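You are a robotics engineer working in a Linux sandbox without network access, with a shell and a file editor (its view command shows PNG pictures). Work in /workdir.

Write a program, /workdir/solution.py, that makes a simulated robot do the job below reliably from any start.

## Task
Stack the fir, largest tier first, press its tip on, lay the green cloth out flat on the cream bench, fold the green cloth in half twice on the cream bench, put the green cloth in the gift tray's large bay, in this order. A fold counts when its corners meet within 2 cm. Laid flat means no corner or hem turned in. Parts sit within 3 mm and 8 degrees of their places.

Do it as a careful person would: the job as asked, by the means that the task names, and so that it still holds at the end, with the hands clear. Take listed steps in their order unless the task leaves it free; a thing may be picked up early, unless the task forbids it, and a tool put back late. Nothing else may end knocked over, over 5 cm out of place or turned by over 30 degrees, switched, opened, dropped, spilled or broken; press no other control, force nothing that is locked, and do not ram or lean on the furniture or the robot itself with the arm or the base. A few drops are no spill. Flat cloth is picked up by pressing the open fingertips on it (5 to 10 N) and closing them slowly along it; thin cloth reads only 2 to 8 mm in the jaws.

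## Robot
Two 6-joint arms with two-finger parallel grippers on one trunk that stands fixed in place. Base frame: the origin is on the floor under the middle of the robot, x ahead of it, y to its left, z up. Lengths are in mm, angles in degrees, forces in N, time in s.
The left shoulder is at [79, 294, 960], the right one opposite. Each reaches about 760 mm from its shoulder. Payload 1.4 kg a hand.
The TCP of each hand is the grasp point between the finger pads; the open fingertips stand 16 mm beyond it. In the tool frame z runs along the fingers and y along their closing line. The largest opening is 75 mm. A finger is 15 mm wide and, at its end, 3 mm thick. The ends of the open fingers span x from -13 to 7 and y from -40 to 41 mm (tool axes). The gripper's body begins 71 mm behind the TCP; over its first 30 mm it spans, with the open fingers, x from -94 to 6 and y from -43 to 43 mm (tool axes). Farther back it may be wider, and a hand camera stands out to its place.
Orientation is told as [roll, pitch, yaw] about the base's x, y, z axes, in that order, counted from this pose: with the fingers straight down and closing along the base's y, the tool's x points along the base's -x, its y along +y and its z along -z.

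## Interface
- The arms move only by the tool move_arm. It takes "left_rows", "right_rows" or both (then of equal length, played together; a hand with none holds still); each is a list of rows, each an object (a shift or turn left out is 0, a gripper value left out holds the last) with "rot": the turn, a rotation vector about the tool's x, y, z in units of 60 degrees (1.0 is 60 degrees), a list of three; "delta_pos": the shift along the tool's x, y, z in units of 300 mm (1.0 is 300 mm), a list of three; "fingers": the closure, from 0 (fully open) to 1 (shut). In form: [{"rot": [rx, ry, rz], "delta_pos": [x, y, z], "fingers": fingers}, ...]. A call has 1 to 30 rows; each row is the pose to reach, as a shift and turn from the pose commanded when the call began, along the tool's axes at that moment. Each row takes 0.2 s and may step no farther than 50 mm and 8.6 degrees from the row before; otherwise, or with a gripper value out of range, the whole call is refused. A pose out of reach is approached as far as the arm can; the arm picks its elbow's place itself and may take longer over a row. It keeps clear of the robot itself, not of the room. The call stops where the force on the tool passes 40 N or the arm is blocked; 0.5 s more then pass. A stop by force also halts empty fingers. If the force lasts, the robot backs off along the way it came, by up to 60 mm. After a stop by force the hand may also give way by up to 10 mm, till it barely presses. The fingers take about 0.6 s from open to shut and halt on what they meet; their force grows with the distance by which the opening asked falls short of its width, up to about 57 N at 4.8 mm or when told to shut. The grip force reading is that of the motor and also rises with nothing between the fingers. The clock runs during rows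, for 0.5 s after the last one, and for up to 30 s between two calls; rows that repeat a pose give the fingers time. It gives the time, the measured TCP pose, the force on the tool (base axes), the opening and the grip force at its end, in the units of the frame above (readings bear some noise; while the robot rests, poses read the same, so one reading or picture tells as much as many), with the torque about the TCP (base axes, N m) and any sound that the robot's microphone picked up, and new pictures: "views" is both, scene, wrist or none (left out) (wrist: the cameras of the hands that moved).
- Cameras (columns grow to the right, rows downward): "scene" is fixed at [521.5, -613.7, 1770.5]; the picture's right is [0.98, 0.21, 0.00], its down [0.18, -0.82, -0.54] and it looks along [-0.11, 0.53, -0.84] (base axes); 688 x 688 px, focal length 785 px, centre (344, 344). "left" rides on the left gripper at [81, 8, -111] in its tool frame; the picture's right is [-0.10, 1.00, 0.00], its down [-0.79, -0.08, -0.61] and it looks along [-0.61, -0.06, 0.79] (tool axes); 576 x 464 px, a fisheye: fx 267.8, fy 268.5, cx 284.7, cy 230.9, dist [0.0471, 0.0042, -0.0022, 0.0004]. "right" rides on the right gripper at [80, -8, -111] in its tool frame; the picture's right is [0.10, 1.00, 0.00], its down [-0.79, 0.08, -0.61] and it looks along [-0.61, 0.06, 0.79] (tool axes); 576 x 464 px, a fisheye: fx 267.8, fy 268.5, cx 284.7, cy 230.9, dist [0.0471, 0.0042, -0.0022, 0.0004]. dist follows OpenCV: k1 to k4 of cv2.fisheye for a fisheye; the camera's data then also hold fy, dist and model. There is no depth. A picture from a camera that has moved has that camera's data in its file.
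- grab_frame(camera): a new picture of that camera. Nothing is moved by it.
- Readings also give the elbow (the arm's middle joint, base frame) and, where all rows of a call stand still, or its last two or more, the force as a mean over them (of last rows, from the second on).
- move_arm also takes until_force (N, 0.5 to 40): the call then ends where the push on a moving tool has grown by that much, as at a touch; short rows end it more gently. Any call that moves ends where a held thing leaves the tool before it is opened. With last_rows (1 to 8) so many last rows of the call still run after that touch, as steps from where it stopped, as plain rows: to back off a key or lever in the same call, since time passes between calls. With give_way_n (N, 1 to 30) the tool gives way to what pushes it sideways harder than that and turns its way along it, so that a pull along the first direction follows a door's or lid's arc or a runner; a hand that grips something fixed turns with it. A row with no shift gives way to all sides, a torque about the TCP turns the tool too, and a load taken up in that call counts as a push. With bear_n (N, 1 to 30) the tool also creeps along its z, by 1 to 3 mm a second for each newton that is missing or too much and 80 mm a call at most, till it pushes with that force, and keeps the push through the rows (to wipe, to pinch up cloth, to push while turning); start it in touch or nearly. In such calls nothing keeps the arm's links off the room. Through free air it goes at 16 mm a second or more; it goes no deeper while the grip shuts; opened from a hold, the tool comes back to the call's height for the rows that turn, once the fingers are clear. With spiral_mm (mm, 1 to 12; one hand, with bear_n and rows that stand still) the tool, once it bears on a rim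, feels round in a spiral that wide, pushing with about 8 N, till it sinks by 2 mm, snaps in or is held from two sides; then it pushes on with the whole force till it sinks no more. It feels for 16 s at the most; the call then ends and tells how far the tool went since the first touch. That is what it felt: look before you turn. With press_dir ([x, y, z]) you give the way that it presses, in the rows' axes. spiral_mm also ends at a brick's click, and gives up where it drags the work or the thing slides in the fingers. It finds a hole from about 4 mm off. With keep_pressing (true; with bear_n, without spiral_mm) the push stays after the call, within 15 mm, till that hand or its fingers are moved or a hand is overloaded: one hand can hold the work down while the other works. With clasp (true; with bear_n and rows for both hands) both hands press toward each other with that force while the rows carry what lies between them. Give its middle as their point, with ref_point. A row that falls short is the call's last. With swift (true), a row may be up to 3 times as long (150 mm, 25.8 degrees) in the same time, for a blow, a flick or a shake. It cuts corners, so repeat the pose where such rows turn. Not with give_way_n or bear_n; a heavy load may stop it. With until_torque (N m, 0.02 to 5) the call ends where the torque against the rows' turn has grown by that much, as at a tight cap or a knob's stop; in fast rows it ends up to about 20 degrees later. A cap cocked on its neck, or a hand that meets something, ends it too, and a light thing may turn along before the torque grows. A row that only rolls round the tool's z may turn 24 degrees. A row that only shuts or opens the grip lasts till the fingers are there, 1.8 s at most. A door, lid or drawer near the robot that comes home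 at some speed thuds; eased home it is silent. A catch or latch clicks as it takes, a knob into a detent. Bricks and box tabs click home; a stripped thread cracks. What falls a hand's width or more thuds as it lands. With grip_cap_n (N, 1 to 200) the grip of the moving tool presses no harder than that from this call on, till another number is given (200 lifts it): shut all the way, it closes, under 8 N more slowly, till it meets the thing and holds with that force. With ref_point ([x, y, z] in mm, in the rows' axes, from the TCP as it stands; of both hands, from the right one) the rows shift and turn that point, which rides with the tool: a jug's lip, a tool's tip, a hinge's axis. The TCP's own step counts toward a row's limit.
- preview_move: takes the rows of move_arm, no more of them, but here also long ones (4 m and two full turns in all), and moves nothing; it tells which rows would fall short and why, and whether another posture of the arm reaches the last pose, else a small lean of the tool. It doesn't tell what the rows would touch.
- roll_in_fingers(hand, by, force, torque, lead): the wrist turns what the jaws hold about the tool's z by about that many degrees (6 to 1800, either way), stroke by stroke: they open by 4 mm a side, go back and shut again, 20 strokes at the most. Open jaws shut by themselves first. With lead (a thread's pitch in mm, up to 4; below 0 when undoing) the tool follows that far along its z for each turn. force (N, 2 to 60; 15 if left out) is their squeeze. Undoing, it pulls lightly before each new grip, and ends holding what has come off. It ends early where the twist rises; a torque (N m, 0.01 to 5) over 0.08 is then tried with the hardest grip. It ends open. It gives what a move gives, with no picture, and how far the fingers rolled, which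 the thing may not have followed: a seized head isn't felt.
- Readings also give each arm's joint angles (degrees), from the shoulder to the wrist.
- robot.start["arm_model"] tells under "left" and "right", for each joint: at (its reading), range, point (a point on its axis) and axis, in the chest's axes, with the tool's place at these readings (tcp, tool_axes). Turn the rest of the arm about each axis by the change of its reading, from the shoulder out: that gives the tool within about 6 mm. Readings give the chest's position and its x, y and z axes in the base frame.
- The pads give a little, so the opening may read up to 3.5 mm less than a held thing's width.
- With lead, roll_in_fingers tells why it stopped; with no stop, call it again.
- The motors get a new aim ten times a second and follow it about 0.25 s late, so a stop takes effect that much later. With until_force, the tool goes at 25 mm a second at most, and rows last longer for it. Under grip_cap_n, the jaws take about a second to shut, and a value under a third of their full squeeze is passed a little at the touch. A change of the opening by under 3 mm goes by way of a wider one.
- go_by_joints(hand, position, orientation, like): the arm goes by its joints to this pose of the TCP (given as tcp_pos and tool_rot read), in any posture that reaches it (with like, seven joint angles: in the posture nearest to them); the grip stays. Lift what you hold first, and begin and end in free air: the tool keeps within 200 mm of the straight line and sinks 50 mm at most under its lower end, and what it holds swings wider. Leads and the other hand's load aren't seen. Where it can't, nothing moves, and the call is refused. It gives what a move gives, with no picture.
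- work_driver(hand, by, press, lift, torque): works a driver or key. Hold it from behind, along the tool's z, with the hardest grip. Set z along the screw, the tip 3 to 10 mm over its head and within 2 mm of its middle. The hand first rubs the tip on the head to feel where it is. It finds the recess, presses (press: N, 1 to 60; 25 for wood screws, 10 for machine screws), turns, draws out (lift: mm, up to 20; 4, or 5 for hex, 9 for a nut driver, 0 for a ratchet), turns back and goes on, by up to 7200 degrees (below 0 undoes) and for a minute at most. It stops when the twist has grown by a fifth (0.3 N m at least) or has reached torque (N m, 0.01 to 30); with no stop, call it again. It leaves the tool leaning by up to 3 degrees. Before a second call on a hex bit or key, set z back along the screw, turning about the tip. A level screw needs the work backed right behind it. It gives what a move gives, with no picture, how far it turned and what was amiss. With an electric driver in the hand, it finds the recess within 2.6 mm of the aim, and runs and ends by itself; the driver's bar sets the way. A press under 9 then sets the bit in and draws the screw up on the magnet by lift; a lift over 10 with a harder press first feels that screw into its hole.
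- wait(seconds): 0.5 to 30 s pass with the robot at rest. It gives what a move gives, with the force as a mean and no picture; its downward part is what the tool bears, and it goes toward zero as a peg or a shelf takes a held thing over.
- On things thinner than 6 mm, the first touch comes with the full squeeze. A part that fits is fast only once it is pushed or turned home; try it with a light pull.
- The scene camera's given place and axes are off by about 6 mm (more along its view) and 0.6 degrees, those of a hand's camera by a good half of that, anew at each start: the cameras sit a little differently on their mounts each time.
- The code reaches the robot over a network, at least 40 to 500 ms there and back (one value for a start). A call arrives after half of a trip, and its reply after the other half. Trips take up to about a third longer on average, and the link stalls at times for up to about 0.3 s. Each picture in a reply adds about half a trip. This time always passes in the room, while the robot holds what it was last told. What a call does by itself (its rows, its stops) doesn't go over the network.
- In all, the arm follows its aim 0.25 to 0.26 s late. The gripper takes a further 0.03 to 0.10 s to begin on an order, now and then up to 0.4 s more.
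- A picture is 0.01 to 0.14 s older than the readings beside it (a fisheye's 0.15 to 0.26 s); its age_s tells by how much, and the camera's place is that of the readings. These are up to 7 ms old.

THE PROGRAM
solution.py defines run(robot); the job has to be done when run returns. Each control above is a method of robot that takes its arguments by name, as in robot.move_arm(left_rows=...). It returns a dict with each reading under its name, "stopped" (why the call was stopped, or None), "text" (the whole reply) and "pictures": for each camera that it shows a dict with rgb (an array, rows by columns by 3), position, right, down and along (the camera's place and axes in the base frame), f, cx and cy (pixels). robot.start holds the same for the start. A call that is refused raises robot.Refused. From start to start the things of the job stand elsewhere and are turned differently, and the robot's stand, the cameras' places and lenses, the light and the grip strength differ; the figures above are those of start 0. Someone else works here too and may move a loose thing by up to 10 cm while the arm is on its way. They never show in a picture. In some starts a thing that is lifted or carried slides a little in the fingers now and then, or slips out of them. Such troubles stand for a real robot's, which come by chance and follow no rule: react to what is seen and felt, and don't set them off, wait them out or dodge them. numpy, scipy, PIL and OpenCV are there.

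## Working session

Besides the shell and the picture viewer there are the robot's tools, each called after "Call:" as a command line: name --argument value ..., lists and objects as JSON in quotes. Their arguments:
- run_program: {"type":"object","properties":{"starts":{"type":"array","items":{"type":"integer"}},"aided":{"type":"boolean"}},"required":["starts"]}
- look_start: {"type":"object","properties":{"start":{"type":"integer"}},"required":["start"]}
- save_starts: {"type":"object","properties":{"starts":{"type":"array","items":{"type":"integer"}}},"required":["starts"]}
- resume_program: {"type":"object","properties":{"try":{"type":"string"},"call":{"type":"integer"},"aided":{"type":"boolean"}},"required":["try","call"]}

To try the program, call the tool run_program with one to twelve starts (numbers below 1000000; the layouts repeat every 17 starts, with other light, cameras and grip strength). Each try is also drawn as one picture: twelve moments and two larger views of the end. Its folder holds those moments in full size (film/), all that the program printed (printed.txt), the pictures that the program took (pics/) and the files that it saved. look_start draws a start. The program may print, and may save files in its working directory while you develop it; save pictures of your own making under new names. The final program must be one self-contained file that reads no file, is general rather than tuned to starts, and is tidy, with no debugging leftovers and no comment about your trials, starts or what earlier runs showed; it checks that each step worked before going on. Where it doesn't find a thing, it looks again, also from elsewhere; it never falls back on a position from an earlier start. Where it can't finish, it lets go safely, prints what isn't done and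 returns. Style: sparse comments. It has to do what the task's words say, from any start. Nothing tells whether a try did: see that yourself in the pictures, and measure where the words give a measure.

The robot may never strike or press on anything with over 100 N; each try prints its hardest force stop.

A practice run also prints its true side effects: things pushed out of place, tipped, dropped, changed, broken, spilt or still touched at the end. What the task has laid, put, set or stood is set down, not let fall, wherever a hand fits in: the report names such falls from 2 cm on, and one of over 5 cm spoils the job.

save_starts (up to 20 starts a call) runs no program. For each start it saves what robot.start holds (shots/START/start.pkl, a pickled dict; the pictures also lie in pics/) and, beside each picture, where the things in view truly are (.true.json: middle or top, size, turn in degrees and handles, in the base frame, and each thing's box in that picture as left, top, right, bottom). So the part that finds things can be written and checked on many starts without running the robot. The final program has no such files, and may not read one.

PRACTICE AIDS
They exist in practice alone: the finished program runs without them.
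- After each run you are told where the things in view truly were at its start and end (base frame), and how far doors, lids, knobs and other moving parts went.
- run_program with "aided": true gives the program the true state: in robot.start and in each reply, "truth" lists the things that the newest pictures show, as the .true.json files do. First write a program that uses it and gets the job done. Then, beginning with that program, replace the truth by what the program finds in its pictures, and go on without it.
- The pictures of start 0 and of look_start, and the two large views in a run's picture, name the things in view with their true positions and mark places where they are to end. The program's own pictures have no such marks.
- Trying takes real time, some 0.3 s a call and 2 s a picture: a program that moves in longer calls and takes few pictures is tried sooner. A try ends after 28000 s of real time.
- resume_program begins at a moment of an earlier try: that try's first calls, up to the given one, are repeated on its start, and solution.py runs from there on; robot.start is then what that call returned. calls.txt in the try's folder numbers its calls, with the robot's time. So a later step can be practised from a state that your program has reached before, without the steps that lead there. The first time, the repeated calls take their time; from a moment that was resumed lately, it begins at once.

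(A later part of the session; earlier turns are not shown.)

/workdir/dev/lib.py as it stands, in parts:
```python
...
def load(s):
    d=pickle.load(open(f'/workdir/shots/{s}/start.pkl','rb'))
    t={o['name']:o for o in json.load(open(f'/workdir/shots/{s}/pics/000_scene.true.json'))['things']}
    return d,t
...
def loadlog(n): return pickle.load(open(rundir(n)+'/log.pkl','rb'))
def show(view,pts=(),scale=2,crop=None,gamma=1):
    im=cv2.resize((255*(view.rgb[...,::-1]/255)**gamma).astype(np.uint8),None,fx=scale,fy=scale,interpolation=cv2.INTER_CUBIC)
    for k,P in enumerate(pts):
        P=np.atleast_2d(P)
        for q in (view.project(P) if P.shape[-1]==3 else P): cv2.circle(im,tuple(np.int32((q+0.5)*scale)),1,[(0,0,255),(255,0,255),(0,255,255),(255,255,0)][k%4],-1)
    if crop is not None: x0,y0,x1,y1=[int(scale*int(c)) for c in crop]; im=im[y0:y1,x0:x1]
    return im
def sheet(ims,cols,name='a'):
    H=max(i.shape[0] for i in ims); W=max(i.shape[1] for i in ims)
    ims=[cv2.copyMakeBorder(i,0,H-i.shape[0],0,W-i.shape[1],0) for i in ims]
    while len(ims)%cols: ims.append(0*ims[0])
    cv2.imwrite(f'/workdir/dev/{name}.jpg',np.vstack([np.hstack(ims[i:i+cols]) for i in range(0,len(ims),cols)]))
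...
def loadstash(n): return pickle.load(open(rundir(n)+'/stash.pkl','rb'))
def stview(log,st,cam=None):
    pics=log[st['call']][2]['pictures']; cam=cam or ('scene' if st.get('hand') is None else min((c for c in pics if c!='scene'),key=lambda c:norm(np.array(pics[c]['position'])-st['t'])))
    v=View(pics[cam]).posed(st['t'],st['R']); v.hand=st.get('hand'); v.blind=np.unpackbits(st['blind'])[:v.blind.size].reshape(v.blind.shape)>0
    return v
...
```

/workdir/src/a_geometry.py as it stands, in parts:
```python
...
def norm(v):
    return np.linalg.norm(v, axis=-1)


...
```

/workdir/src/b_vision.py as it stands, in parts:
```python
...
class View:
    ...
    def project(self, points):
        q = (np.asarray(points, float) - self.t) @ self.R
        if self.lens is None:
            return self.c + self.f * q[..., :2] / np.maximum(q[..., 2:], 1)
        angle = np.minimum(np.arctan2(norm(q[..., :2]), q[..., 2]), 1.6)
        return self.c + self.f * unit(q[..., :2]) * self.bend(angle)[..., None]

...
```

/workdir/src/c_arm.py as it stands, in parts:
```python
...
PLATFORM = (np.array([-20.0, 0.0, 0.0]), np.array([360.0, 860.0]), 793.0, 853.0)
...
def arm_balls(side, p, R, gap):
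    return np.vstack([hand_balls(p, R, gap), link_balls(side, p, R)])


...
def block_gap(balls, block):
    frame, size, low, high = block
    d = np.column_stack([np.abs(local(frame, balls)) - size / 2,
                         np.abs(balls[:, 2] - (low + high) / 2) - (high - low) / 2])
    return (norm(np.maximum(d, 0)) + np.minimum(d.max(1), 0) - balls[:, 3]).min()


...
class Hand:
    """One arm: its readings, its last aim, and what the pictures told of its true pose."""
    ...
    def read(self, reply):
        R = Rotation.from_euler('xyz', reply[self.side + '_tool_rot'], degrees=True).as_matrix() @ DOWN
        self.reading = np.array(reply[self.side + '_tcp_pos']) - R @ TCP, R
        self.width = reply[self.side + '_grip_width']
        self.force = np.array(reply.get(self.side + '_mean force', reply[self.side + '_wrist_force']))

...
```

```bash
cd /workdir/dev; cat > t9.py <<'E'
from lib import *
rows=[]
for d in sorted(glob.glob('/workdir/runs/0*')):
    if int(d.split('/')[-1][:3])<6 or not glob.glob(d+'/log.pkl'): continue
    log=pickle.load(open(d+'/log.pkl','rb')); H={s:Hand(s,log[0][2]) for s in ('left','right')}
    for i,(name,kw,r) in enumerate(log):
        if 'left_tcp_pos' not in r: continue
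        for s,h in H.items():
            h.read(r)
            if s+'_rows' not in kw: continue
            B=arm_balls(s,*h.reading,h.width); g=[block_gap(B[k:k+1],PLATFORM) for k in range(len(B))]; g[37:39]=[999,999]
            flag="robot's body" in r['text'] and s+' hand' in r['text']
            rows.append((round(min(g)),int(np.argmin(g)),flag,d[-11:],i,s[0],np.int32(h.reading[0]).tolist(),np.int32(r[s+'_tool_rot']).tolist(),round(h.width)))
rows.sort()
for r in rows:
    if r[2]: print(r)
print()
for r in [r for r in rows if not r[2]][:40:3]: print(r)
E
python3 t9.py
```

```text
(6, 11, True, '/009_start1', 67, 'r', [209, -62, 783], [1, 18, 62], 75)
(7, 0, True, '008_start16', 141, 'r', [186, -203, 855], [3, 22, 52], 46)
(7, 0, True, '008_start16', 142, 'r', [186, -203, 855], [3, 22, 52], 46)
(7, 0, True, '008_start16', 143, 'r', [186, -203, 855], [3, 22, 52], 46)
(7, 0, True, '008_start16', 144, 'r', [186, -203, 855], [3, 22, 52], 46)
(7, 0, True, '008_start16', 145, 'r', [186, -203, 855], [3, 22, 52], 46)
(7, 0, True, '008_start16', 146, 'r', [185, -203, 855], [3, 22, 52], 46)
(7, 0, True, '008_start16', 169, 'r', [186, -206, 856], [2, 22, 51], 46)
(7, 0, True, '008_start16', 170, 'r', [186, -206, 856], [2, 22, 51], 46)
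(7, 1, True, '008_start16', 114, 'r', [182, -207, 858], [3, 23, 51], 46)
(7, 1, True, '008_start16', 115, 'r', [182, -207, 858], [3, 23, 51], 46)
(7, 1, True, '008_start16', 116, 'r', [182, -207, 858], [3, 23, 51], 46)
(7, 1, True, '008_start16', 117, 'r', [182, -207, 858], [3, 23, 51], 46)
(7, 1, True, '008_start16', 118, 'r', [182, -207, 858], [3, 23, 51], 46)
(7, 1, True, '008_start16', 127, 'r', [182, -206, 859], [3, 23, 51], 46)
(7, 1, True, '008_start16', 128, 'r', [182, -206, 859], [3, 23, 51], 46)
(7, 1, True, '008_start16', 129, 'r', [182, -206, 858], [3, 23, 51], 46)
(7, 1, True, '008_start16', 130, 'r', [182, -206, 858], [3, 23, 51], 46)
(7, 1, True, '008_start16', 131, 'r', [182, -206, 858], [3, 23, 51], 46)
(7, 1, True, '008_start16', 132, 'r', [182, -206, 858], [3, 23, 51], 46)
(7, 10, True, '/012_start5', 47, 'r', [254, -74, 743], [0, -1, 129], 64)
(7, 10, True, '/012_start5', 51, 'r', [254, -75, 742], [0, -1, 129], 63)
(8, 0, True, '008_start16', 121, 'r', [184, -210, 858], [2, 23, 51], 46)
(8, 0, True, '008_start16', 135, 'r', [185, -208, 858], [2, 22, 52], 46)
(8, 0, True, '008_start16', 155, 'r', [184, -211, 858], [2, 22, 51], 46)
(8, 0, True, '008_start16', 156, 'r', [184, -211, 858], [2, 22, 51], 46)
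(8, 0, True, '008_start16', 157, 'r', [184, -211, 858], [2, 22, 51], 46)
(8, 0, True, '008_start16', 158, 'r', [184, -211, 858], [2, 22, 51], 46)
(8, 0, True, '008_start16', 159, 'r', [184, -211, 858], [2, 22, 51], 46)
(8, 0, True, '008_start16', 160, 'r', [184, -211, 858], [2, 22, 51], 46)
(8, 1, True, '008_start16', 99, 'r', [181, -208, 860], [2, 22, 52], 46)
(8, 1, True, '008_start16', 100, 'r', [181, -208, 860], [2, 22, 52], 46)
(8, 1, True, '008_start16', 101, 'r', [181, -208, 860], [2, 22, 52], 46)
(8, 1, True, '008_start16', 102, 'r', [181, -208, 860], [2, 22, 52], 46)
(8, 1, True, '008_start16', 103, 'r', [181, -208, 860], [2, 22, 52], 46)
(8, 1, True, '008_start16', 104, 'r', [181, -208, 860], [2, 22, 52], 46)
(8, 1, True, '008_start16', 107, 'r', [184, -210, 859], [1, 22, 52], 45)
(8, 1, True, '008_start16', 113, 'r', [182, -207, 858], [3, 23, 51], 46)
(9, 1, True, '008_start16', 167, 'r', [185, -206, 862], [2, 22, 51], 61)
(10, 0, True, '008_start16', 140, 'r', [186, -203, 859], [3, 22, 52], 46)
(10, 1, True, '008_start16', 97, 'r', [182, -208, 862], [2, 23, 52], 61)
(10, 1, True, '008_start16', 98, 'r', [181, -209, 862], [2, 22, 52], 46)
(10, 1, True, '008_start16', 111, 'r', [183, -208, 862], [3, 22, 51], 63)
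(10, 1, True, '008_start16', 125, 'r', [181, -206, 862], [3, 22, 51], 61)
(10, 1, True, '008_start16', 126, 'r', [181, -206, 862], [3, 23, 52], 46)
(10, 1, True, '008_start16', 139, 'r', [185, -204, 862], [2, 22, 51], 61)
(10, 1, True, '008_start16', 153, 'r', [184, -212, 862], [2, 22, 51], 63)
(11, 0, True, '008_start16', 168, 'r', [186, -207, 860], [2, 22, 51], 46)
(11, 1, True, '008_start16', 112, 'r', [182, -208, 862], [3, 23, 51], 46)
(11, 1, True, '008_start16', 154, 'r', [184, -211, 861], [2, 22, 51], 46)
(11, 31, True, '/012_start5', 46, 'r', [255, -72, 745], [1, -1, 129], 56)
(13, 11, True, '/009_start1', 68, 'r', [209, -62, 782], [2, 18, 62], 59)
(13, 11, True, '/009_start8', 99, 'r', [226, -14, 784], [-1, 19, 87], 52)
(15, 10, True, '015_start56', 38, 'r', [269, 15, 752], [-2, -1, 130], 75)
(15, 10, True, '015_start56', 40, 'r', [269, 15, 757], [-2, -1, 130], 75)
(20, 31, True, '015_start56', 45, 'r', [269, 15, 757], [-2, -1, 130], 50)
(34, 1, True, '008_start16', 124, 'r', [176, -209, 886], [2, 22, 51], 75)
(38, 1, True, '008_start16', 138, 'r', [179, -211, 890], [2, 22, 51], 75)
(38, 1, True, '008_start16', 166, 'r', [179, -214, 891], [2, 22, 51], 75)
(45, 1, True, '008_start16', 96, 'r', [173, -217, 898], [1, 22, 52], 75)
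(49, 1, True, '008_start16', 152, 'r', [177, -220, 901], [2, 22, 50], 75)
(54, 1, True, '008_start16', 110, 'r', [171, -220, 906], [3, 22, 50], 75)

(3, 11, False, '/009_start8', 98, 'r', [227, -14, 784], [-1, 19, 86], 75)
(6, 11, False, '/009_start1', 71, 'r', [203, -61, 739], [2, 18, 64], 59)
(7, 10, False, '/012_start5', 48, 'r', [254, -75, 741], [0, -1, 129], 63)
(8, 1, False, '008_start16', 106, 'r', [184, -210, 859], [1, 22, 52], 45)
(11, 11, False, '/009_start8', 101, 'r', [225, -12, 742], [-1, 19, 87], 52)
(17, 11, False, '/009_start1', 73, 'r', [204, -60, 778], [2, 18, 64], 37)
(19, 0, False, '008_start16', 105, 'r', [181, -209, 859], [2, 23, 52], 0)
(19, 1, False, '/009_start4', 158, 'r', [193, -210, 862], [6, 56, 33], 75)
(19, 1, False, '/009_start4', 161, 'r', [193, -210, 862], [6, 56, 33], 75)
(19, 1, False, '/009_start4', 167, 'r', [193, -210, 862], [6, 55, 33], 75)
(20, 0, False, '008_start16', 133, 'r', [183, -206, 858], [2, 22, 52], 0)
(21, 12, False, '008_start16', 39, 'r', [245, -89, 792], [3, 21, 93], 75)
(22, 36, False, '/012_start5', 48, 'l', [258, 156, 740], [0, 0, 44], 64)
(23, 6, False, '008_start16', 173, 'r', [203, -190, 747], [2, 23, 52], 46)
```

```bash
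cd /workdir/dev; python3 - <<'E'
from lib import *
ims=[]
for n,k in (('15:56',0),('15:5',0),('15:39',0)):
    log=loadlog(n); st=[s for s in loadstash(n) if s['tag']=='laid'][k]; v=stview(log,st); r=log[st['call']-1][2]
    B=np.vstack([arm_balls(s,*Hand(s,r).reading,2) for s in ('left','right')]); im=show(v,scale=2,gamma=.55)
    for b in B: cv2.circle(im,tuple(np.int32(2*v.project(b[:3]))),int(2*b[3]*v.f[0]/norm(b[:3]-v.t)),(0,0,255),1)
    c=np.int32(2*v.project([260,40,860.])); ims.append(im[max(c[1]-270,0):c[1]+270,max(c[0]-270,0):c[0]+270])
sheet(ims,3)
E
```

```text
(no output)
```

View /workdir/dev/a.jpg

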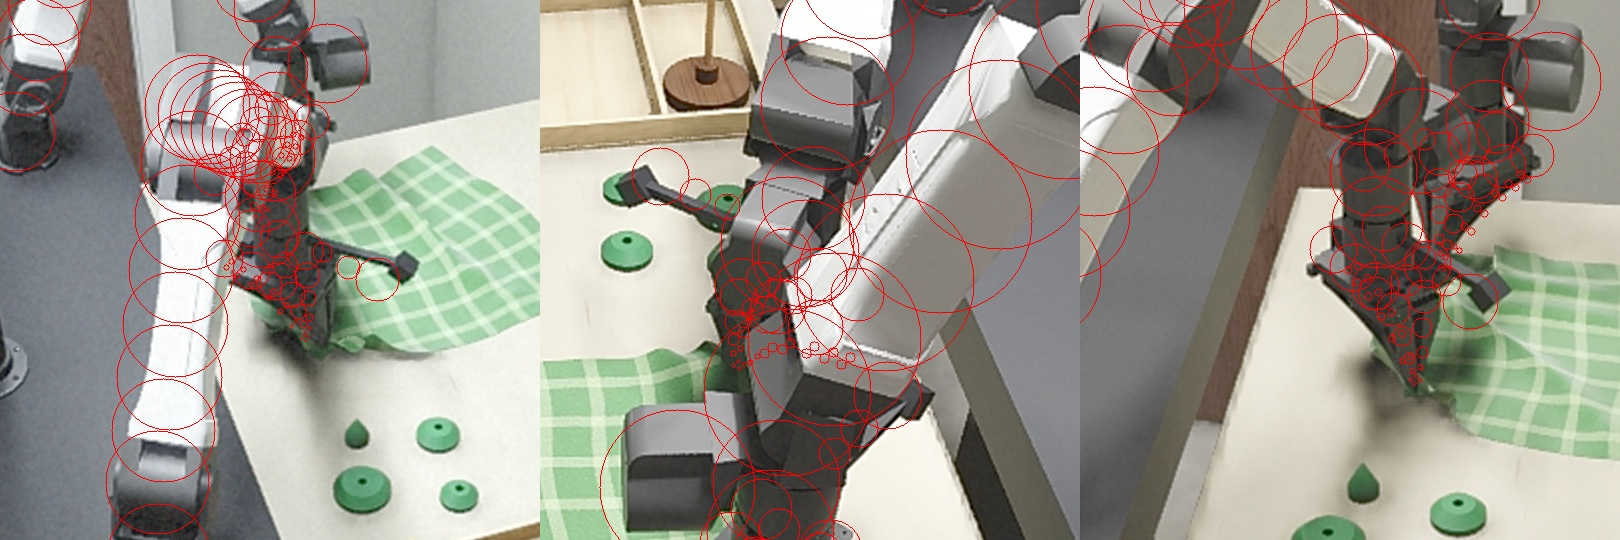

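```bash
cd /workdir && ls -la . src dev && wc -l src/*.py dev/*.py
```

```text
.:
total 124
drwxr-xr-x  9 agent agent  4096 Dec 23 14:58 .
drwxr-xr-x 22 root  root   4096 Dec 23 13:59 ..
drwxr-xr-x  2 agent agent  4096 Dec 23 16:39 __pycache__
drwxr-xr-x  2 agent agent  4096 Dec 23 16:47 dev
drwxr-xr-x  2 agent agent  4096 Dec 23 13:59 pics
drwxr-xr-x 47 agent agent  4096 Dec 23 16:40 runs
drwxr-xr-x 30 agent agent  4096 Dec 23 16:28 shots
-rw-r--r--  1 agent agent 84836 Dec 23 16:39 solution.py
drwxr-xr-x  2 agent agent  4096 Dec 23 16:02 src
drwxr-xr-x  3 agent agent  4096 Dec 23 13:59 start0

dev:
total 2572
drwxr-xr-x 2 agent agent   4096 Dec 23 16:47 .
drwxr-xr-x 9 agent agent   4096 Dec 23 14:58 ..
-rw-r--r-- 1 agent agent 315028 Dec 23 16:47 a.jpg
-rw-r--r-- 1 agent agent    620 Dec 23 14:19 an1.py
-rw-r--r-- 1 agent agent   1021 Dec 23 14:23 an2.py
-rw-r--r-- 1 agent agent   6381 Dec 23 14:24 base0.py
-rwxr-xr-x 1 agent agent    224 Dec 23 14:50 build.sh
-rw-r--r-- 1 agent agent    952 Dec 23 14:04 common.py
-rw-r--r-- 1 agent agent   2121 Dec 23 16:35 devtail.py
-rw-r--r-- 1 agent agent   1624 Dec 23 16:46 film.py
-rw-r--r-- 1 agent agent  12804 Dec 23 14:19 fits3.pkl
-rw-r--r-- 1 agent agent   2376 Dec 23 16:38 lib.py
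-rw-r--r-- 1 agent agent 745379 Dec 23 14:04 m0.jpg
-rw-r--r-- 1 agent agent 816235 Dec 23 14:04 m1.jpg
-rw-r--r-- 1 agent agent 601017 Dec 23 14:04 m2.jpg
-rw-r--r-- 1 agent agent   5755 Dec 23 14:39 pnp.py
-rw-r--r-- 1 agent agent    922 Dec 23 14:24 sheet.py
-rw-r--r-- 1 agent agent   1237 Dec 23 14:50 t.py
-rw-r--r-- 1 agent agent   1474 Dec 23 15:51 t2.py
-rw-r--r-- 1 agent agent   1395 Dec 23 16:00 t3.py
-rw-r--r-- 1 agent agent    910 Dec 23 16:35 t4.py
-rw-r--r-- 1 agent agent   1215 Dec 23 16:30 t5.py
-rw-r--r-- 1 agent agent    607 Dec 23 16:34 t6.py
-rw-r--r-- 1 agent agent    309 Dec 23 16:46 t7.py
-rw-r--r-- 1 agent agent   1206 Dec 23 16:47 t8.py
-rw-r--r-- 1 agent agent    899 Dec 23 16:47 t9.py
-rw-r--r-- 1 agent agent    373 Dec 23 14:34 t_room.py
-rw-r--r-- 1 agent agent    316 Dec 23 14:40 th_003_start0_left.pkl
-rw-r--r-- 1 agent agent    316 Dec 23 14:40 th_003_start0_right.pkl
-rw-r--r-- 1 agent agent   4982 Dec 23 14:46 views3.pkl
-rw-r--r-- 1 agent agent   2131 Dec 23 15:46 x1.py
-rw-r--r-- 1 agent agent    126 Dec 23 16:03 x2.py
-rw-r--r-- 1 agent agent   4962 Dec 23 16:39 x3.py
-rw-r--r-- 1 agent agent   4056 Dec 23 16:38 xlib.py

src:
total 100
drwxr-xr-x 2 agent agent  4096 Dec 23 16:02 .
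drwxr-xr-x 9 agent agent  4096 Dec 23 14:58 ..
-rw-r--r-- 1 agent agent  2945 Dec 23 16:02 a_geometry.py
-rw-r--r-- 1 agent agent  9675 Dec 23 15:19 b_vision.py
-rw-r--r-- 1 agent agent  9886 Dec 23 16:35 c_arm.py
-rw-r--r-- 1 agent agent 13632 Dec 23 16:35 d_cell.py
-rw-r--r-- 1 agent agent 19255 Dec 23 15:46 e_fir.py
-rw-r--r-- 1 agent agent  5530 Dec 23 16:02 f_shape.py
-rw-r--r-- 1 agent agent  4810 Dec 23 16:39 g_strokes.py
-rw-r--r-- 1 agent agent  7881 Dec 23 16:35 h_cloth.py
-rw-r--r-- 1 agent agent    83 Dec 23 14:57 z_main.py
   111 src/a_geometry.py
   197 src/b_vision.py
   215 src/c_arm.py
   256 src/d_cell.py
   385 src/e_fir.py
   111 src/f_shape.py
    93 src/g_strokes.py
   149 src/h_cloth.py
     4 src/z_main.py
    13 dev/an1.py
    16 dev/an2.py
   146 dev/base0.py
    18 dev/common.py
    37 dev/devtail.py
    27 dev/film.py
    38 dev/lib.py
   107 dev/pnp.py
    13 dev/sheet.py
    18 dev/t.py
    24 dev/t2.py
    21 dev/t3.py
    15 dev/t4.py
    20 dev/t5.py
    12 dev/t6.py
     5 dev/t7.py
    21 dev/t8.py
    18 dev/t9.py
     7 dev/t_room.py
    31 dev/x1.py
     4 dev/x2.py
    89 dev/x3.py
    49 dev/xlib.py
  2270 total
```

```bash
cd /workdir && cat src/a_*.py src/b_*.py
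```

```text
"""Stack the fir, then flatten and fold the cloth and pack it into the gift tray.

Lengths are in mm and angles in degrees. A hand's pose is the point between
its fingertips and its rotation matrix.
"""
import copy
import itertools

import cv2
import numpy as np
from scipy.ndimage import gaussian_filter1d, map_coordinates
from scipy.optimize import linear_sum_assignment
from scipy.spatial.distance import cdist
from scipy.spatial.transform import Rotation

BENCH_Z = 740.0
BENCH_SIZE = np.array([580.0, 900.0])
TRAY_SIZE = np.array([336.0, 236.0])
TRAY_RIM_Z = BENCH_Z + 30
TRAY_FLOOR_Z = BENCH_Z + 5
BAY_CENTRE = np.array([50.0, 0.0])
BAY_SIZE = 224.0

UP = np.array([0.0, 0.0, 1.0])
DOWN = np.diag([-1.0, 1.0, -1.0])


class Failed(Exception):
    """A step that could not be done."""


# ---------------------------------------------------------------- geometry

def norm(v):
    return np.linalg.norm(v, axis=-1)


def unit(v):
    v = np.asarray(v, float)
    return v / np.maximum(norm(v), 1e-9)[..., None]


def dot(a, b):
    return (a * b).sum(-1)


def perp(v):
    return np.stack([-v[..., 1], v[..., 0]], -1)


def bearing(v):
    v = np.asarray(v)
    return np.degrees(np.arctan2(v[..., 1], v[..., 0]))


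def heading(angle):
    return np.stack([np.cos(np.radians(angle)), np.sin(np.radians(angle))], -1)


def wrap(angle, period=360):
    return (angle + period / 2) % period - period / 2


def at(xy, z):
    xy = np.asarray(xy, float)[..., :2]
    return np.concatenate([xy, np.broadcast_to(z, xy.shape[:-1])[..., None]], -1)


def turn(vector):
    return cv2.Rodrigues(np.radians(np.asarray(vector, float)))[0]


def turn_of(R):
    return Rotation.from_matrix(R).as_rotvec(degrees=True)


def attitude(yaw, lean):
    """Jaws level; with a positive lean the fingers point along the yaw."""
    return turn([0, 0, yaw]) @ turn([0, -lean, 0]) @ DOWN


def place(frame, points):
    """Points given in a planar frame (x, y, yaw), in the room."""
    points, u = np.asarray(points, float), heading(frame[2])
    return np.asarray(frame[:2]) + points[..., :1] * u + points[..., 1:2] * perp(u)


def local(frame, points):
    d, u = np.asarray(points, float)[..., :2] - frame[:2], heading(frame[2])
    return np.stack([d @ u, d @ perp(u)], -1)


def box(size):
    return np.array([[-1, -1], [1, -1], [1, 1], [-1, 1]]) * np.asarray(size) / 2


def along(a, b, step, margin=0.0):
    a, b = np.asarray(a, float), np.asarray(b, float)
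    length = norm(b - a)
    return a + np.linspace(margin, length - margin, max(2, int(length / step)))[:, None] * unit(b - a)


def sides(polygon, step, margin):
    """Points on a counter-clockwise polygon, with their inward normals."""
    points, inward = [], []
    for a, b in zip(polygon, np.roll(polygon, -1, 0)):
        points.append(along(a, b, step, margin))
        inward.append(np.tile(perp(unit(b - a)), (len(points[-1]), 1)))
    return np.vstack(points), np.vstack(inward)


# ------------------------------------------------------------------ vision

class View:
    """A picture with its camera."""

    def __init__(self, picture):
        self.rgb = np.asarray(picture['rgb'], np.float32)
        self.t = np.array(picture['position'], float)
        self.R = np.array([picture[k] for k in ('right', 'down', 'along')], float).T
        self.f = np.array([picture['f'], picture.get('fy', picture['f'])])
        self.c = np.array([picture['cx'], picture['cy']])
        self.lens = picture.get('dist') if picture.get('model') == 'fisheye' else None
        soft = cv2.GaussianBlur(self.rgb, (0, 0), 0.7)
        self.red, self.grey = 2 * soft[..., 0] - soft[..., 1], soft.mean(2)
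        tint = (soft[..., 1] + 1) / (soft[..., 0] + 1)
        pale = (self.grey >= np.percentile(self.grey, 70)) & (np.abs(tint - 0.98) < 0.09)
        balanced = soft[..., 0] * (np.median(tint[pale]) if pale.any() else 1)
        self.green = (soft[..., 1] - balanced) / (soft[..., 1] + balanced + 20)
        self.blind = np.ones(self.grey.shape, bool)
        self.blind[2:-2, 2:-2] = False
        if self.lens is not None:
            v, u = np.indices(self.grey.shape)
            self.blind |= np.hypot(u - self.c[0], v - self.c[1]) > 1.07 * self.f[0]

    def posed(self, t, R):
        view = copy.copy(self)
        view.t, view.R = t, R
        return view

    def moved(self, twist, pivot):
        R = turn(twist[3:6])
        return self.posed(pivot + twist[:3] + R @ (self.t - pivot), R @ self.R)

    def bend(self, angle):
        return angle * (1 + sum(k * angle ** (2 * i + 2) for i, k in enumerate(self.lens)))

    def project(self, points):
        q = (np.asarray(points, float) - self.t) @ self.R
        if self.lens is None:
            return self.c + self.f * q[..., :2] / np.maximum(q[..., 2:], 1)
        angle = np.minimum(np.arctan2(norm(q[..., :2]), q[..., 2]), 1.6)
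        return self.c + self.f * unit(q[..., :2]) * self.bend(angle)[..., None]

    def rays(self, pixels):
        q = (np.asarray(pixels, float) - self.c) / self.f
        if self.lens is not None:
            angles = np.linspace(0, 1.5, 300)
            q = unit(q) * np.tan(np.interp(norm(q), self.bend(angles), angles))[..., None]
        return unit(at(q, 1.0)) @ self.R.T

    def cast(self, pixels, z):
        rays = self.rays(pixels)
        return (self.t + rays * ((z - self.t[2]) / np.minimum(rays[..., 2:], -1e-3)))[..., :2]

    def sample(self, image, points):
        return pick(image, self.project(points))

    def normals(self, points, inward):
        """Picture normals of level edges, toward the side that inward names."""
        pixels = self.project(points)
        n = perp(unit(self.project(points + at(perp(inward), 0.0)) - pixels))
        return n * np.sign(((self.project(points + at(inward, 0.0)) - pixels) * n).sum(1))[:, None]


def pick(image, pixels):
    where = [pixels[..., 1], pixels[..., 0]]
    if image.dtype == bool:
        return map_coordinates(image.view(np.uint8), where, order=0, mode='nearest') > 0
    return map_coordinates(image, where, order=1, mode='nearest')


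def grid(low, high, step):
    return np.stack(np.meshgrid(*(np.arange(a, b, step) for a, b in zip(low, high)), indexing='ij'), -1)


def scan_edges(image, blind, pixels, normals, reach, contrast):
    """Rising edges along each normal: their offsets and their weights from 0 to 1."""
    s = np.arange(-np.ceil(reach) - 2, np.ceil(reach) + 2.1, 0.5)
    line = pixels[:, None] + s[:, None] * normals[:, None]
    profile = sum(pick(image, line + k * perp(normals)[:, None]) for k in (-1, 0, 1)) / 3
    hidden = pick(blind, line)
    rise = profile[:, 4:] - profile[:, :-4]
    a, b, c = rise[:, :-2], rise[:, 1:-1], rise[:, 2:]
    peak = (b >= a) & (b > c) & (b > contrast / 3) & ~hidden[:, :-6] & ~hidden[:, 6:]
    offsets = s[3:-3] + 0.25 * np.clip((a - c) / np.minimum(a - 2 * b + c, -1e-9), -1, 1)
    return offsets, peak * np.minimum(b / contrast, 1)


def fit_edges(image, blind, draw, cov, contrast, noise=1.0):
    """Fit a model's outline to a picture, starting from zero parameters with covariance cov.

    draw(x) gives the outline's pixels and its normals toward the brighter side.
    Returns x, the information that the picture gave, and which points were matched.
    """
    def linearise(x):
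        pixels, normals = draw(x)
        steps = [((draw(x + e)[0] - pixels) * normals).sum(1) for e in np.eye(len(x)) * 0.05]
        return pixels, normals, np.array(steps).T / 0.05

    rng = np.random.default_rng(0)
    prior = np.linalg.inv(cov)
    x, spread = np.zeros(len(cov)), 1.5 * cov
    for _ in range(12):
        pixels, normals, J = linearise(x)
        shown = ~pick(blind, pixels)
        if shown.sum() < 4:
            return x, np.zeros_like(cov), np.zeros(len(pixels), bool)
        width = np.median(np.sqrt(((J @ spread) * J).sum(1))[shown])
        if width < 0.8:
            break
        offsets, weights = scan_edges(image, blind, pixels, normals, min(4 * width + 3, 80), contrast)
        blur = max(2.0, 0.8 * width)
        score = cv2.GaussianBlur(weights, (2 * int(3 * blur) + 1, 1), blur) * blur * 2.5
        score = np.pad(np.minimum(score, 1), ((0, 0), (1, 1)))
        tries = rng.multivariate_normal(np.zeros(len(x)), spread, 1500)
        index = np.clip(np.rint(2 * tries @ J.T).astype(int) + score.shape[1] // 2, 0, score.shape[1] - 1)
        merit = score[np.arange(len(J)), index].sum(1) - 0.15 * (((x + tries) @ prior) * (x + tries)).sum(1)
        best = tries[np.argsort(merit)[-60:]]
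        x, spread = x + best.mean(0), 0.9 * np.atleast_2d(np.cov(best.T)) + 0.12 * spread
    for reach in (3.0, 2.0, 1.5, 1.2):
        pixels, normals, J = linearise(x)
        offsets, weights = scan_edges(image, blind, pixels, normals, 1.5 * reach, contrast)
        weights = weights * np.exp(-(offsets / reach) ** 2)
        rows, nearest = np.arange(len(J)), weights.argmax(1)
        offset, weight = offsets[rows, nearest], weights[rows, nearest]
        info = J.T @ (J * weight[:, None]) / noise ** 2
        x = x + np.linalg.solve(info + prior, J.T @ (weight * offset) / noise ** 2 - prior @ x)
    return x, info, weight > 0.2


def tray_walls(step):
    """Points on the middle of the tray's walls and divider, with their normals."""
    points, normals = sides(box(TRAY_SIZE - 6), step, 10)
    x = BAY_CENTRE[0] - BAY_SIZE / 2 - 3
    divider = along([x, -BAY_SIZE / 2], [x, BAY_SIZE / 2], step, 8)
    return np.vstack([points, divider]), np.vstack([normals, np.tile([1.0, 0.0], (len(divider), 1))])


def room_edges(bench, tray, eye):
    """The bench's edges and those of the tray's rim that face the eye (given in the tray's frame)."""
    points, inward = sides(box(BENCH_SIZE), 16, 10)
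    walls, normals = tray_walls(10)
    normals = normals * np.where(((walls - eye) * normals).sum(1) > 0, 1, -1)[:, None]
    return (np.vstack([at(place(bench, points), BENCH_Z), at(place(tray, walls - 3 * normals), TRAY_RIM_Z)]),
            np.vstack([place([0, 0, bench[2]], inward), place([0, 0, tray[2]], normals)]))


def search_outline(view, points, bright, z, yaws):
    """The planar frame at which an outline, brighter toward its normals, fits best."""
    step, low = 2.0, np.array([0.0, -800.0])
    room = at(grid(low, [1100, 800], step), z)
    plan = cv2.GaussianBlur(np.log(view.sample(view.grey, room) + 15), (0, 0), 0.8)
    slope = np.stack(np.gradient(plan), -1) * ~view.sample(view.blind, room)[..., None]
    slope = (slope / (norm(slope)[..., None] + 0.04)).astype(np.float32)
    found = []
    for yaw in yaws:
        cells = np.rint(place([0, 0, yaw], points) / step).astype(int)
        corner = cells.min(0)
        pattern = np.zeros((*(cells.max(0) - corner + 1), 2), np.float32)
        pattern[tuple((cells - corner).T)] = place([0, 0, yaw], bright)
        _, score, _, spot = cv2.minMaxLoc(cv2.matchTemplate(slope, pattern, cv2.TM_CCORR))
        found.append((score, *(low + (np.array(spot[::-1]) - corner) * step), yaw))
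    return np.array(max(found)[1:])


def search_tray(view):
    walls, normals = tray_walls(3)
    return search_outline(view, np.vstack([walls - 3 * normals, walls + 3 * normals]),
                          np.vstack([normals, -normals]), TRAY_RIM_Z, np.arange(-30, 30.1, 1.5))


def find_room(view):
    """The scene camera's corrected pose and the frames of the bench and the tray, or None."""
    points, inward = sides(box(BENCH_SIZE), 4, 10)
    bench = search_outline(view, np.vstack([points + k * inward for k in range(-8, 9, 2)]),
                           np.tile(inward, (9, 1)), BENCH_Z, np.arange(-10, 10.1, 1.0))
    tray = search_tray(view)
    eye = local(tray, view.t)

    def draw(x):
        trial = view.moved(x, view.t)
        edge, bright = room_edges(bench + x[6:9], tray + x[9:], eye)
        return trial.project(edge), trial.normals(edge, bright)

    cov = np.diag(np.square([7, 7, 7, 0.5, 0.5, 0.5, 12, 12, 0.6, 12, 12, 0.8]))
    cov[:3, :3] += 15 ** 2 * np.outer(view.R[:, 2], view.R[:, 2])
    # The searches have already put both middles on the right pixels.
    def middles(x):
        return view.moved(x, view.t).project([at(bench + x[6:9], BENCH_Z), at(tray + x[9:], TRAY_RIM_Z)]).ravel()
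    J = np.array([middles(e) - middles(0 * e) for e in np.eye(12)]).T / np.array([[5], [5], [1.5], [1.5]])
    cov = np.linalg.inv(np.linalg.inv(cov) + J.T @ J)
    x, _, matched = fit_edges(view.grey, view.blind, draw, cov, 25)
    if matched[-len(tray_walls(10)[0]):].mean() < 0.4 or matched.mean() < 0.4:
        return None
    return view.moved(x, view.t), bench + x[6:9], tray + x[9:]
```

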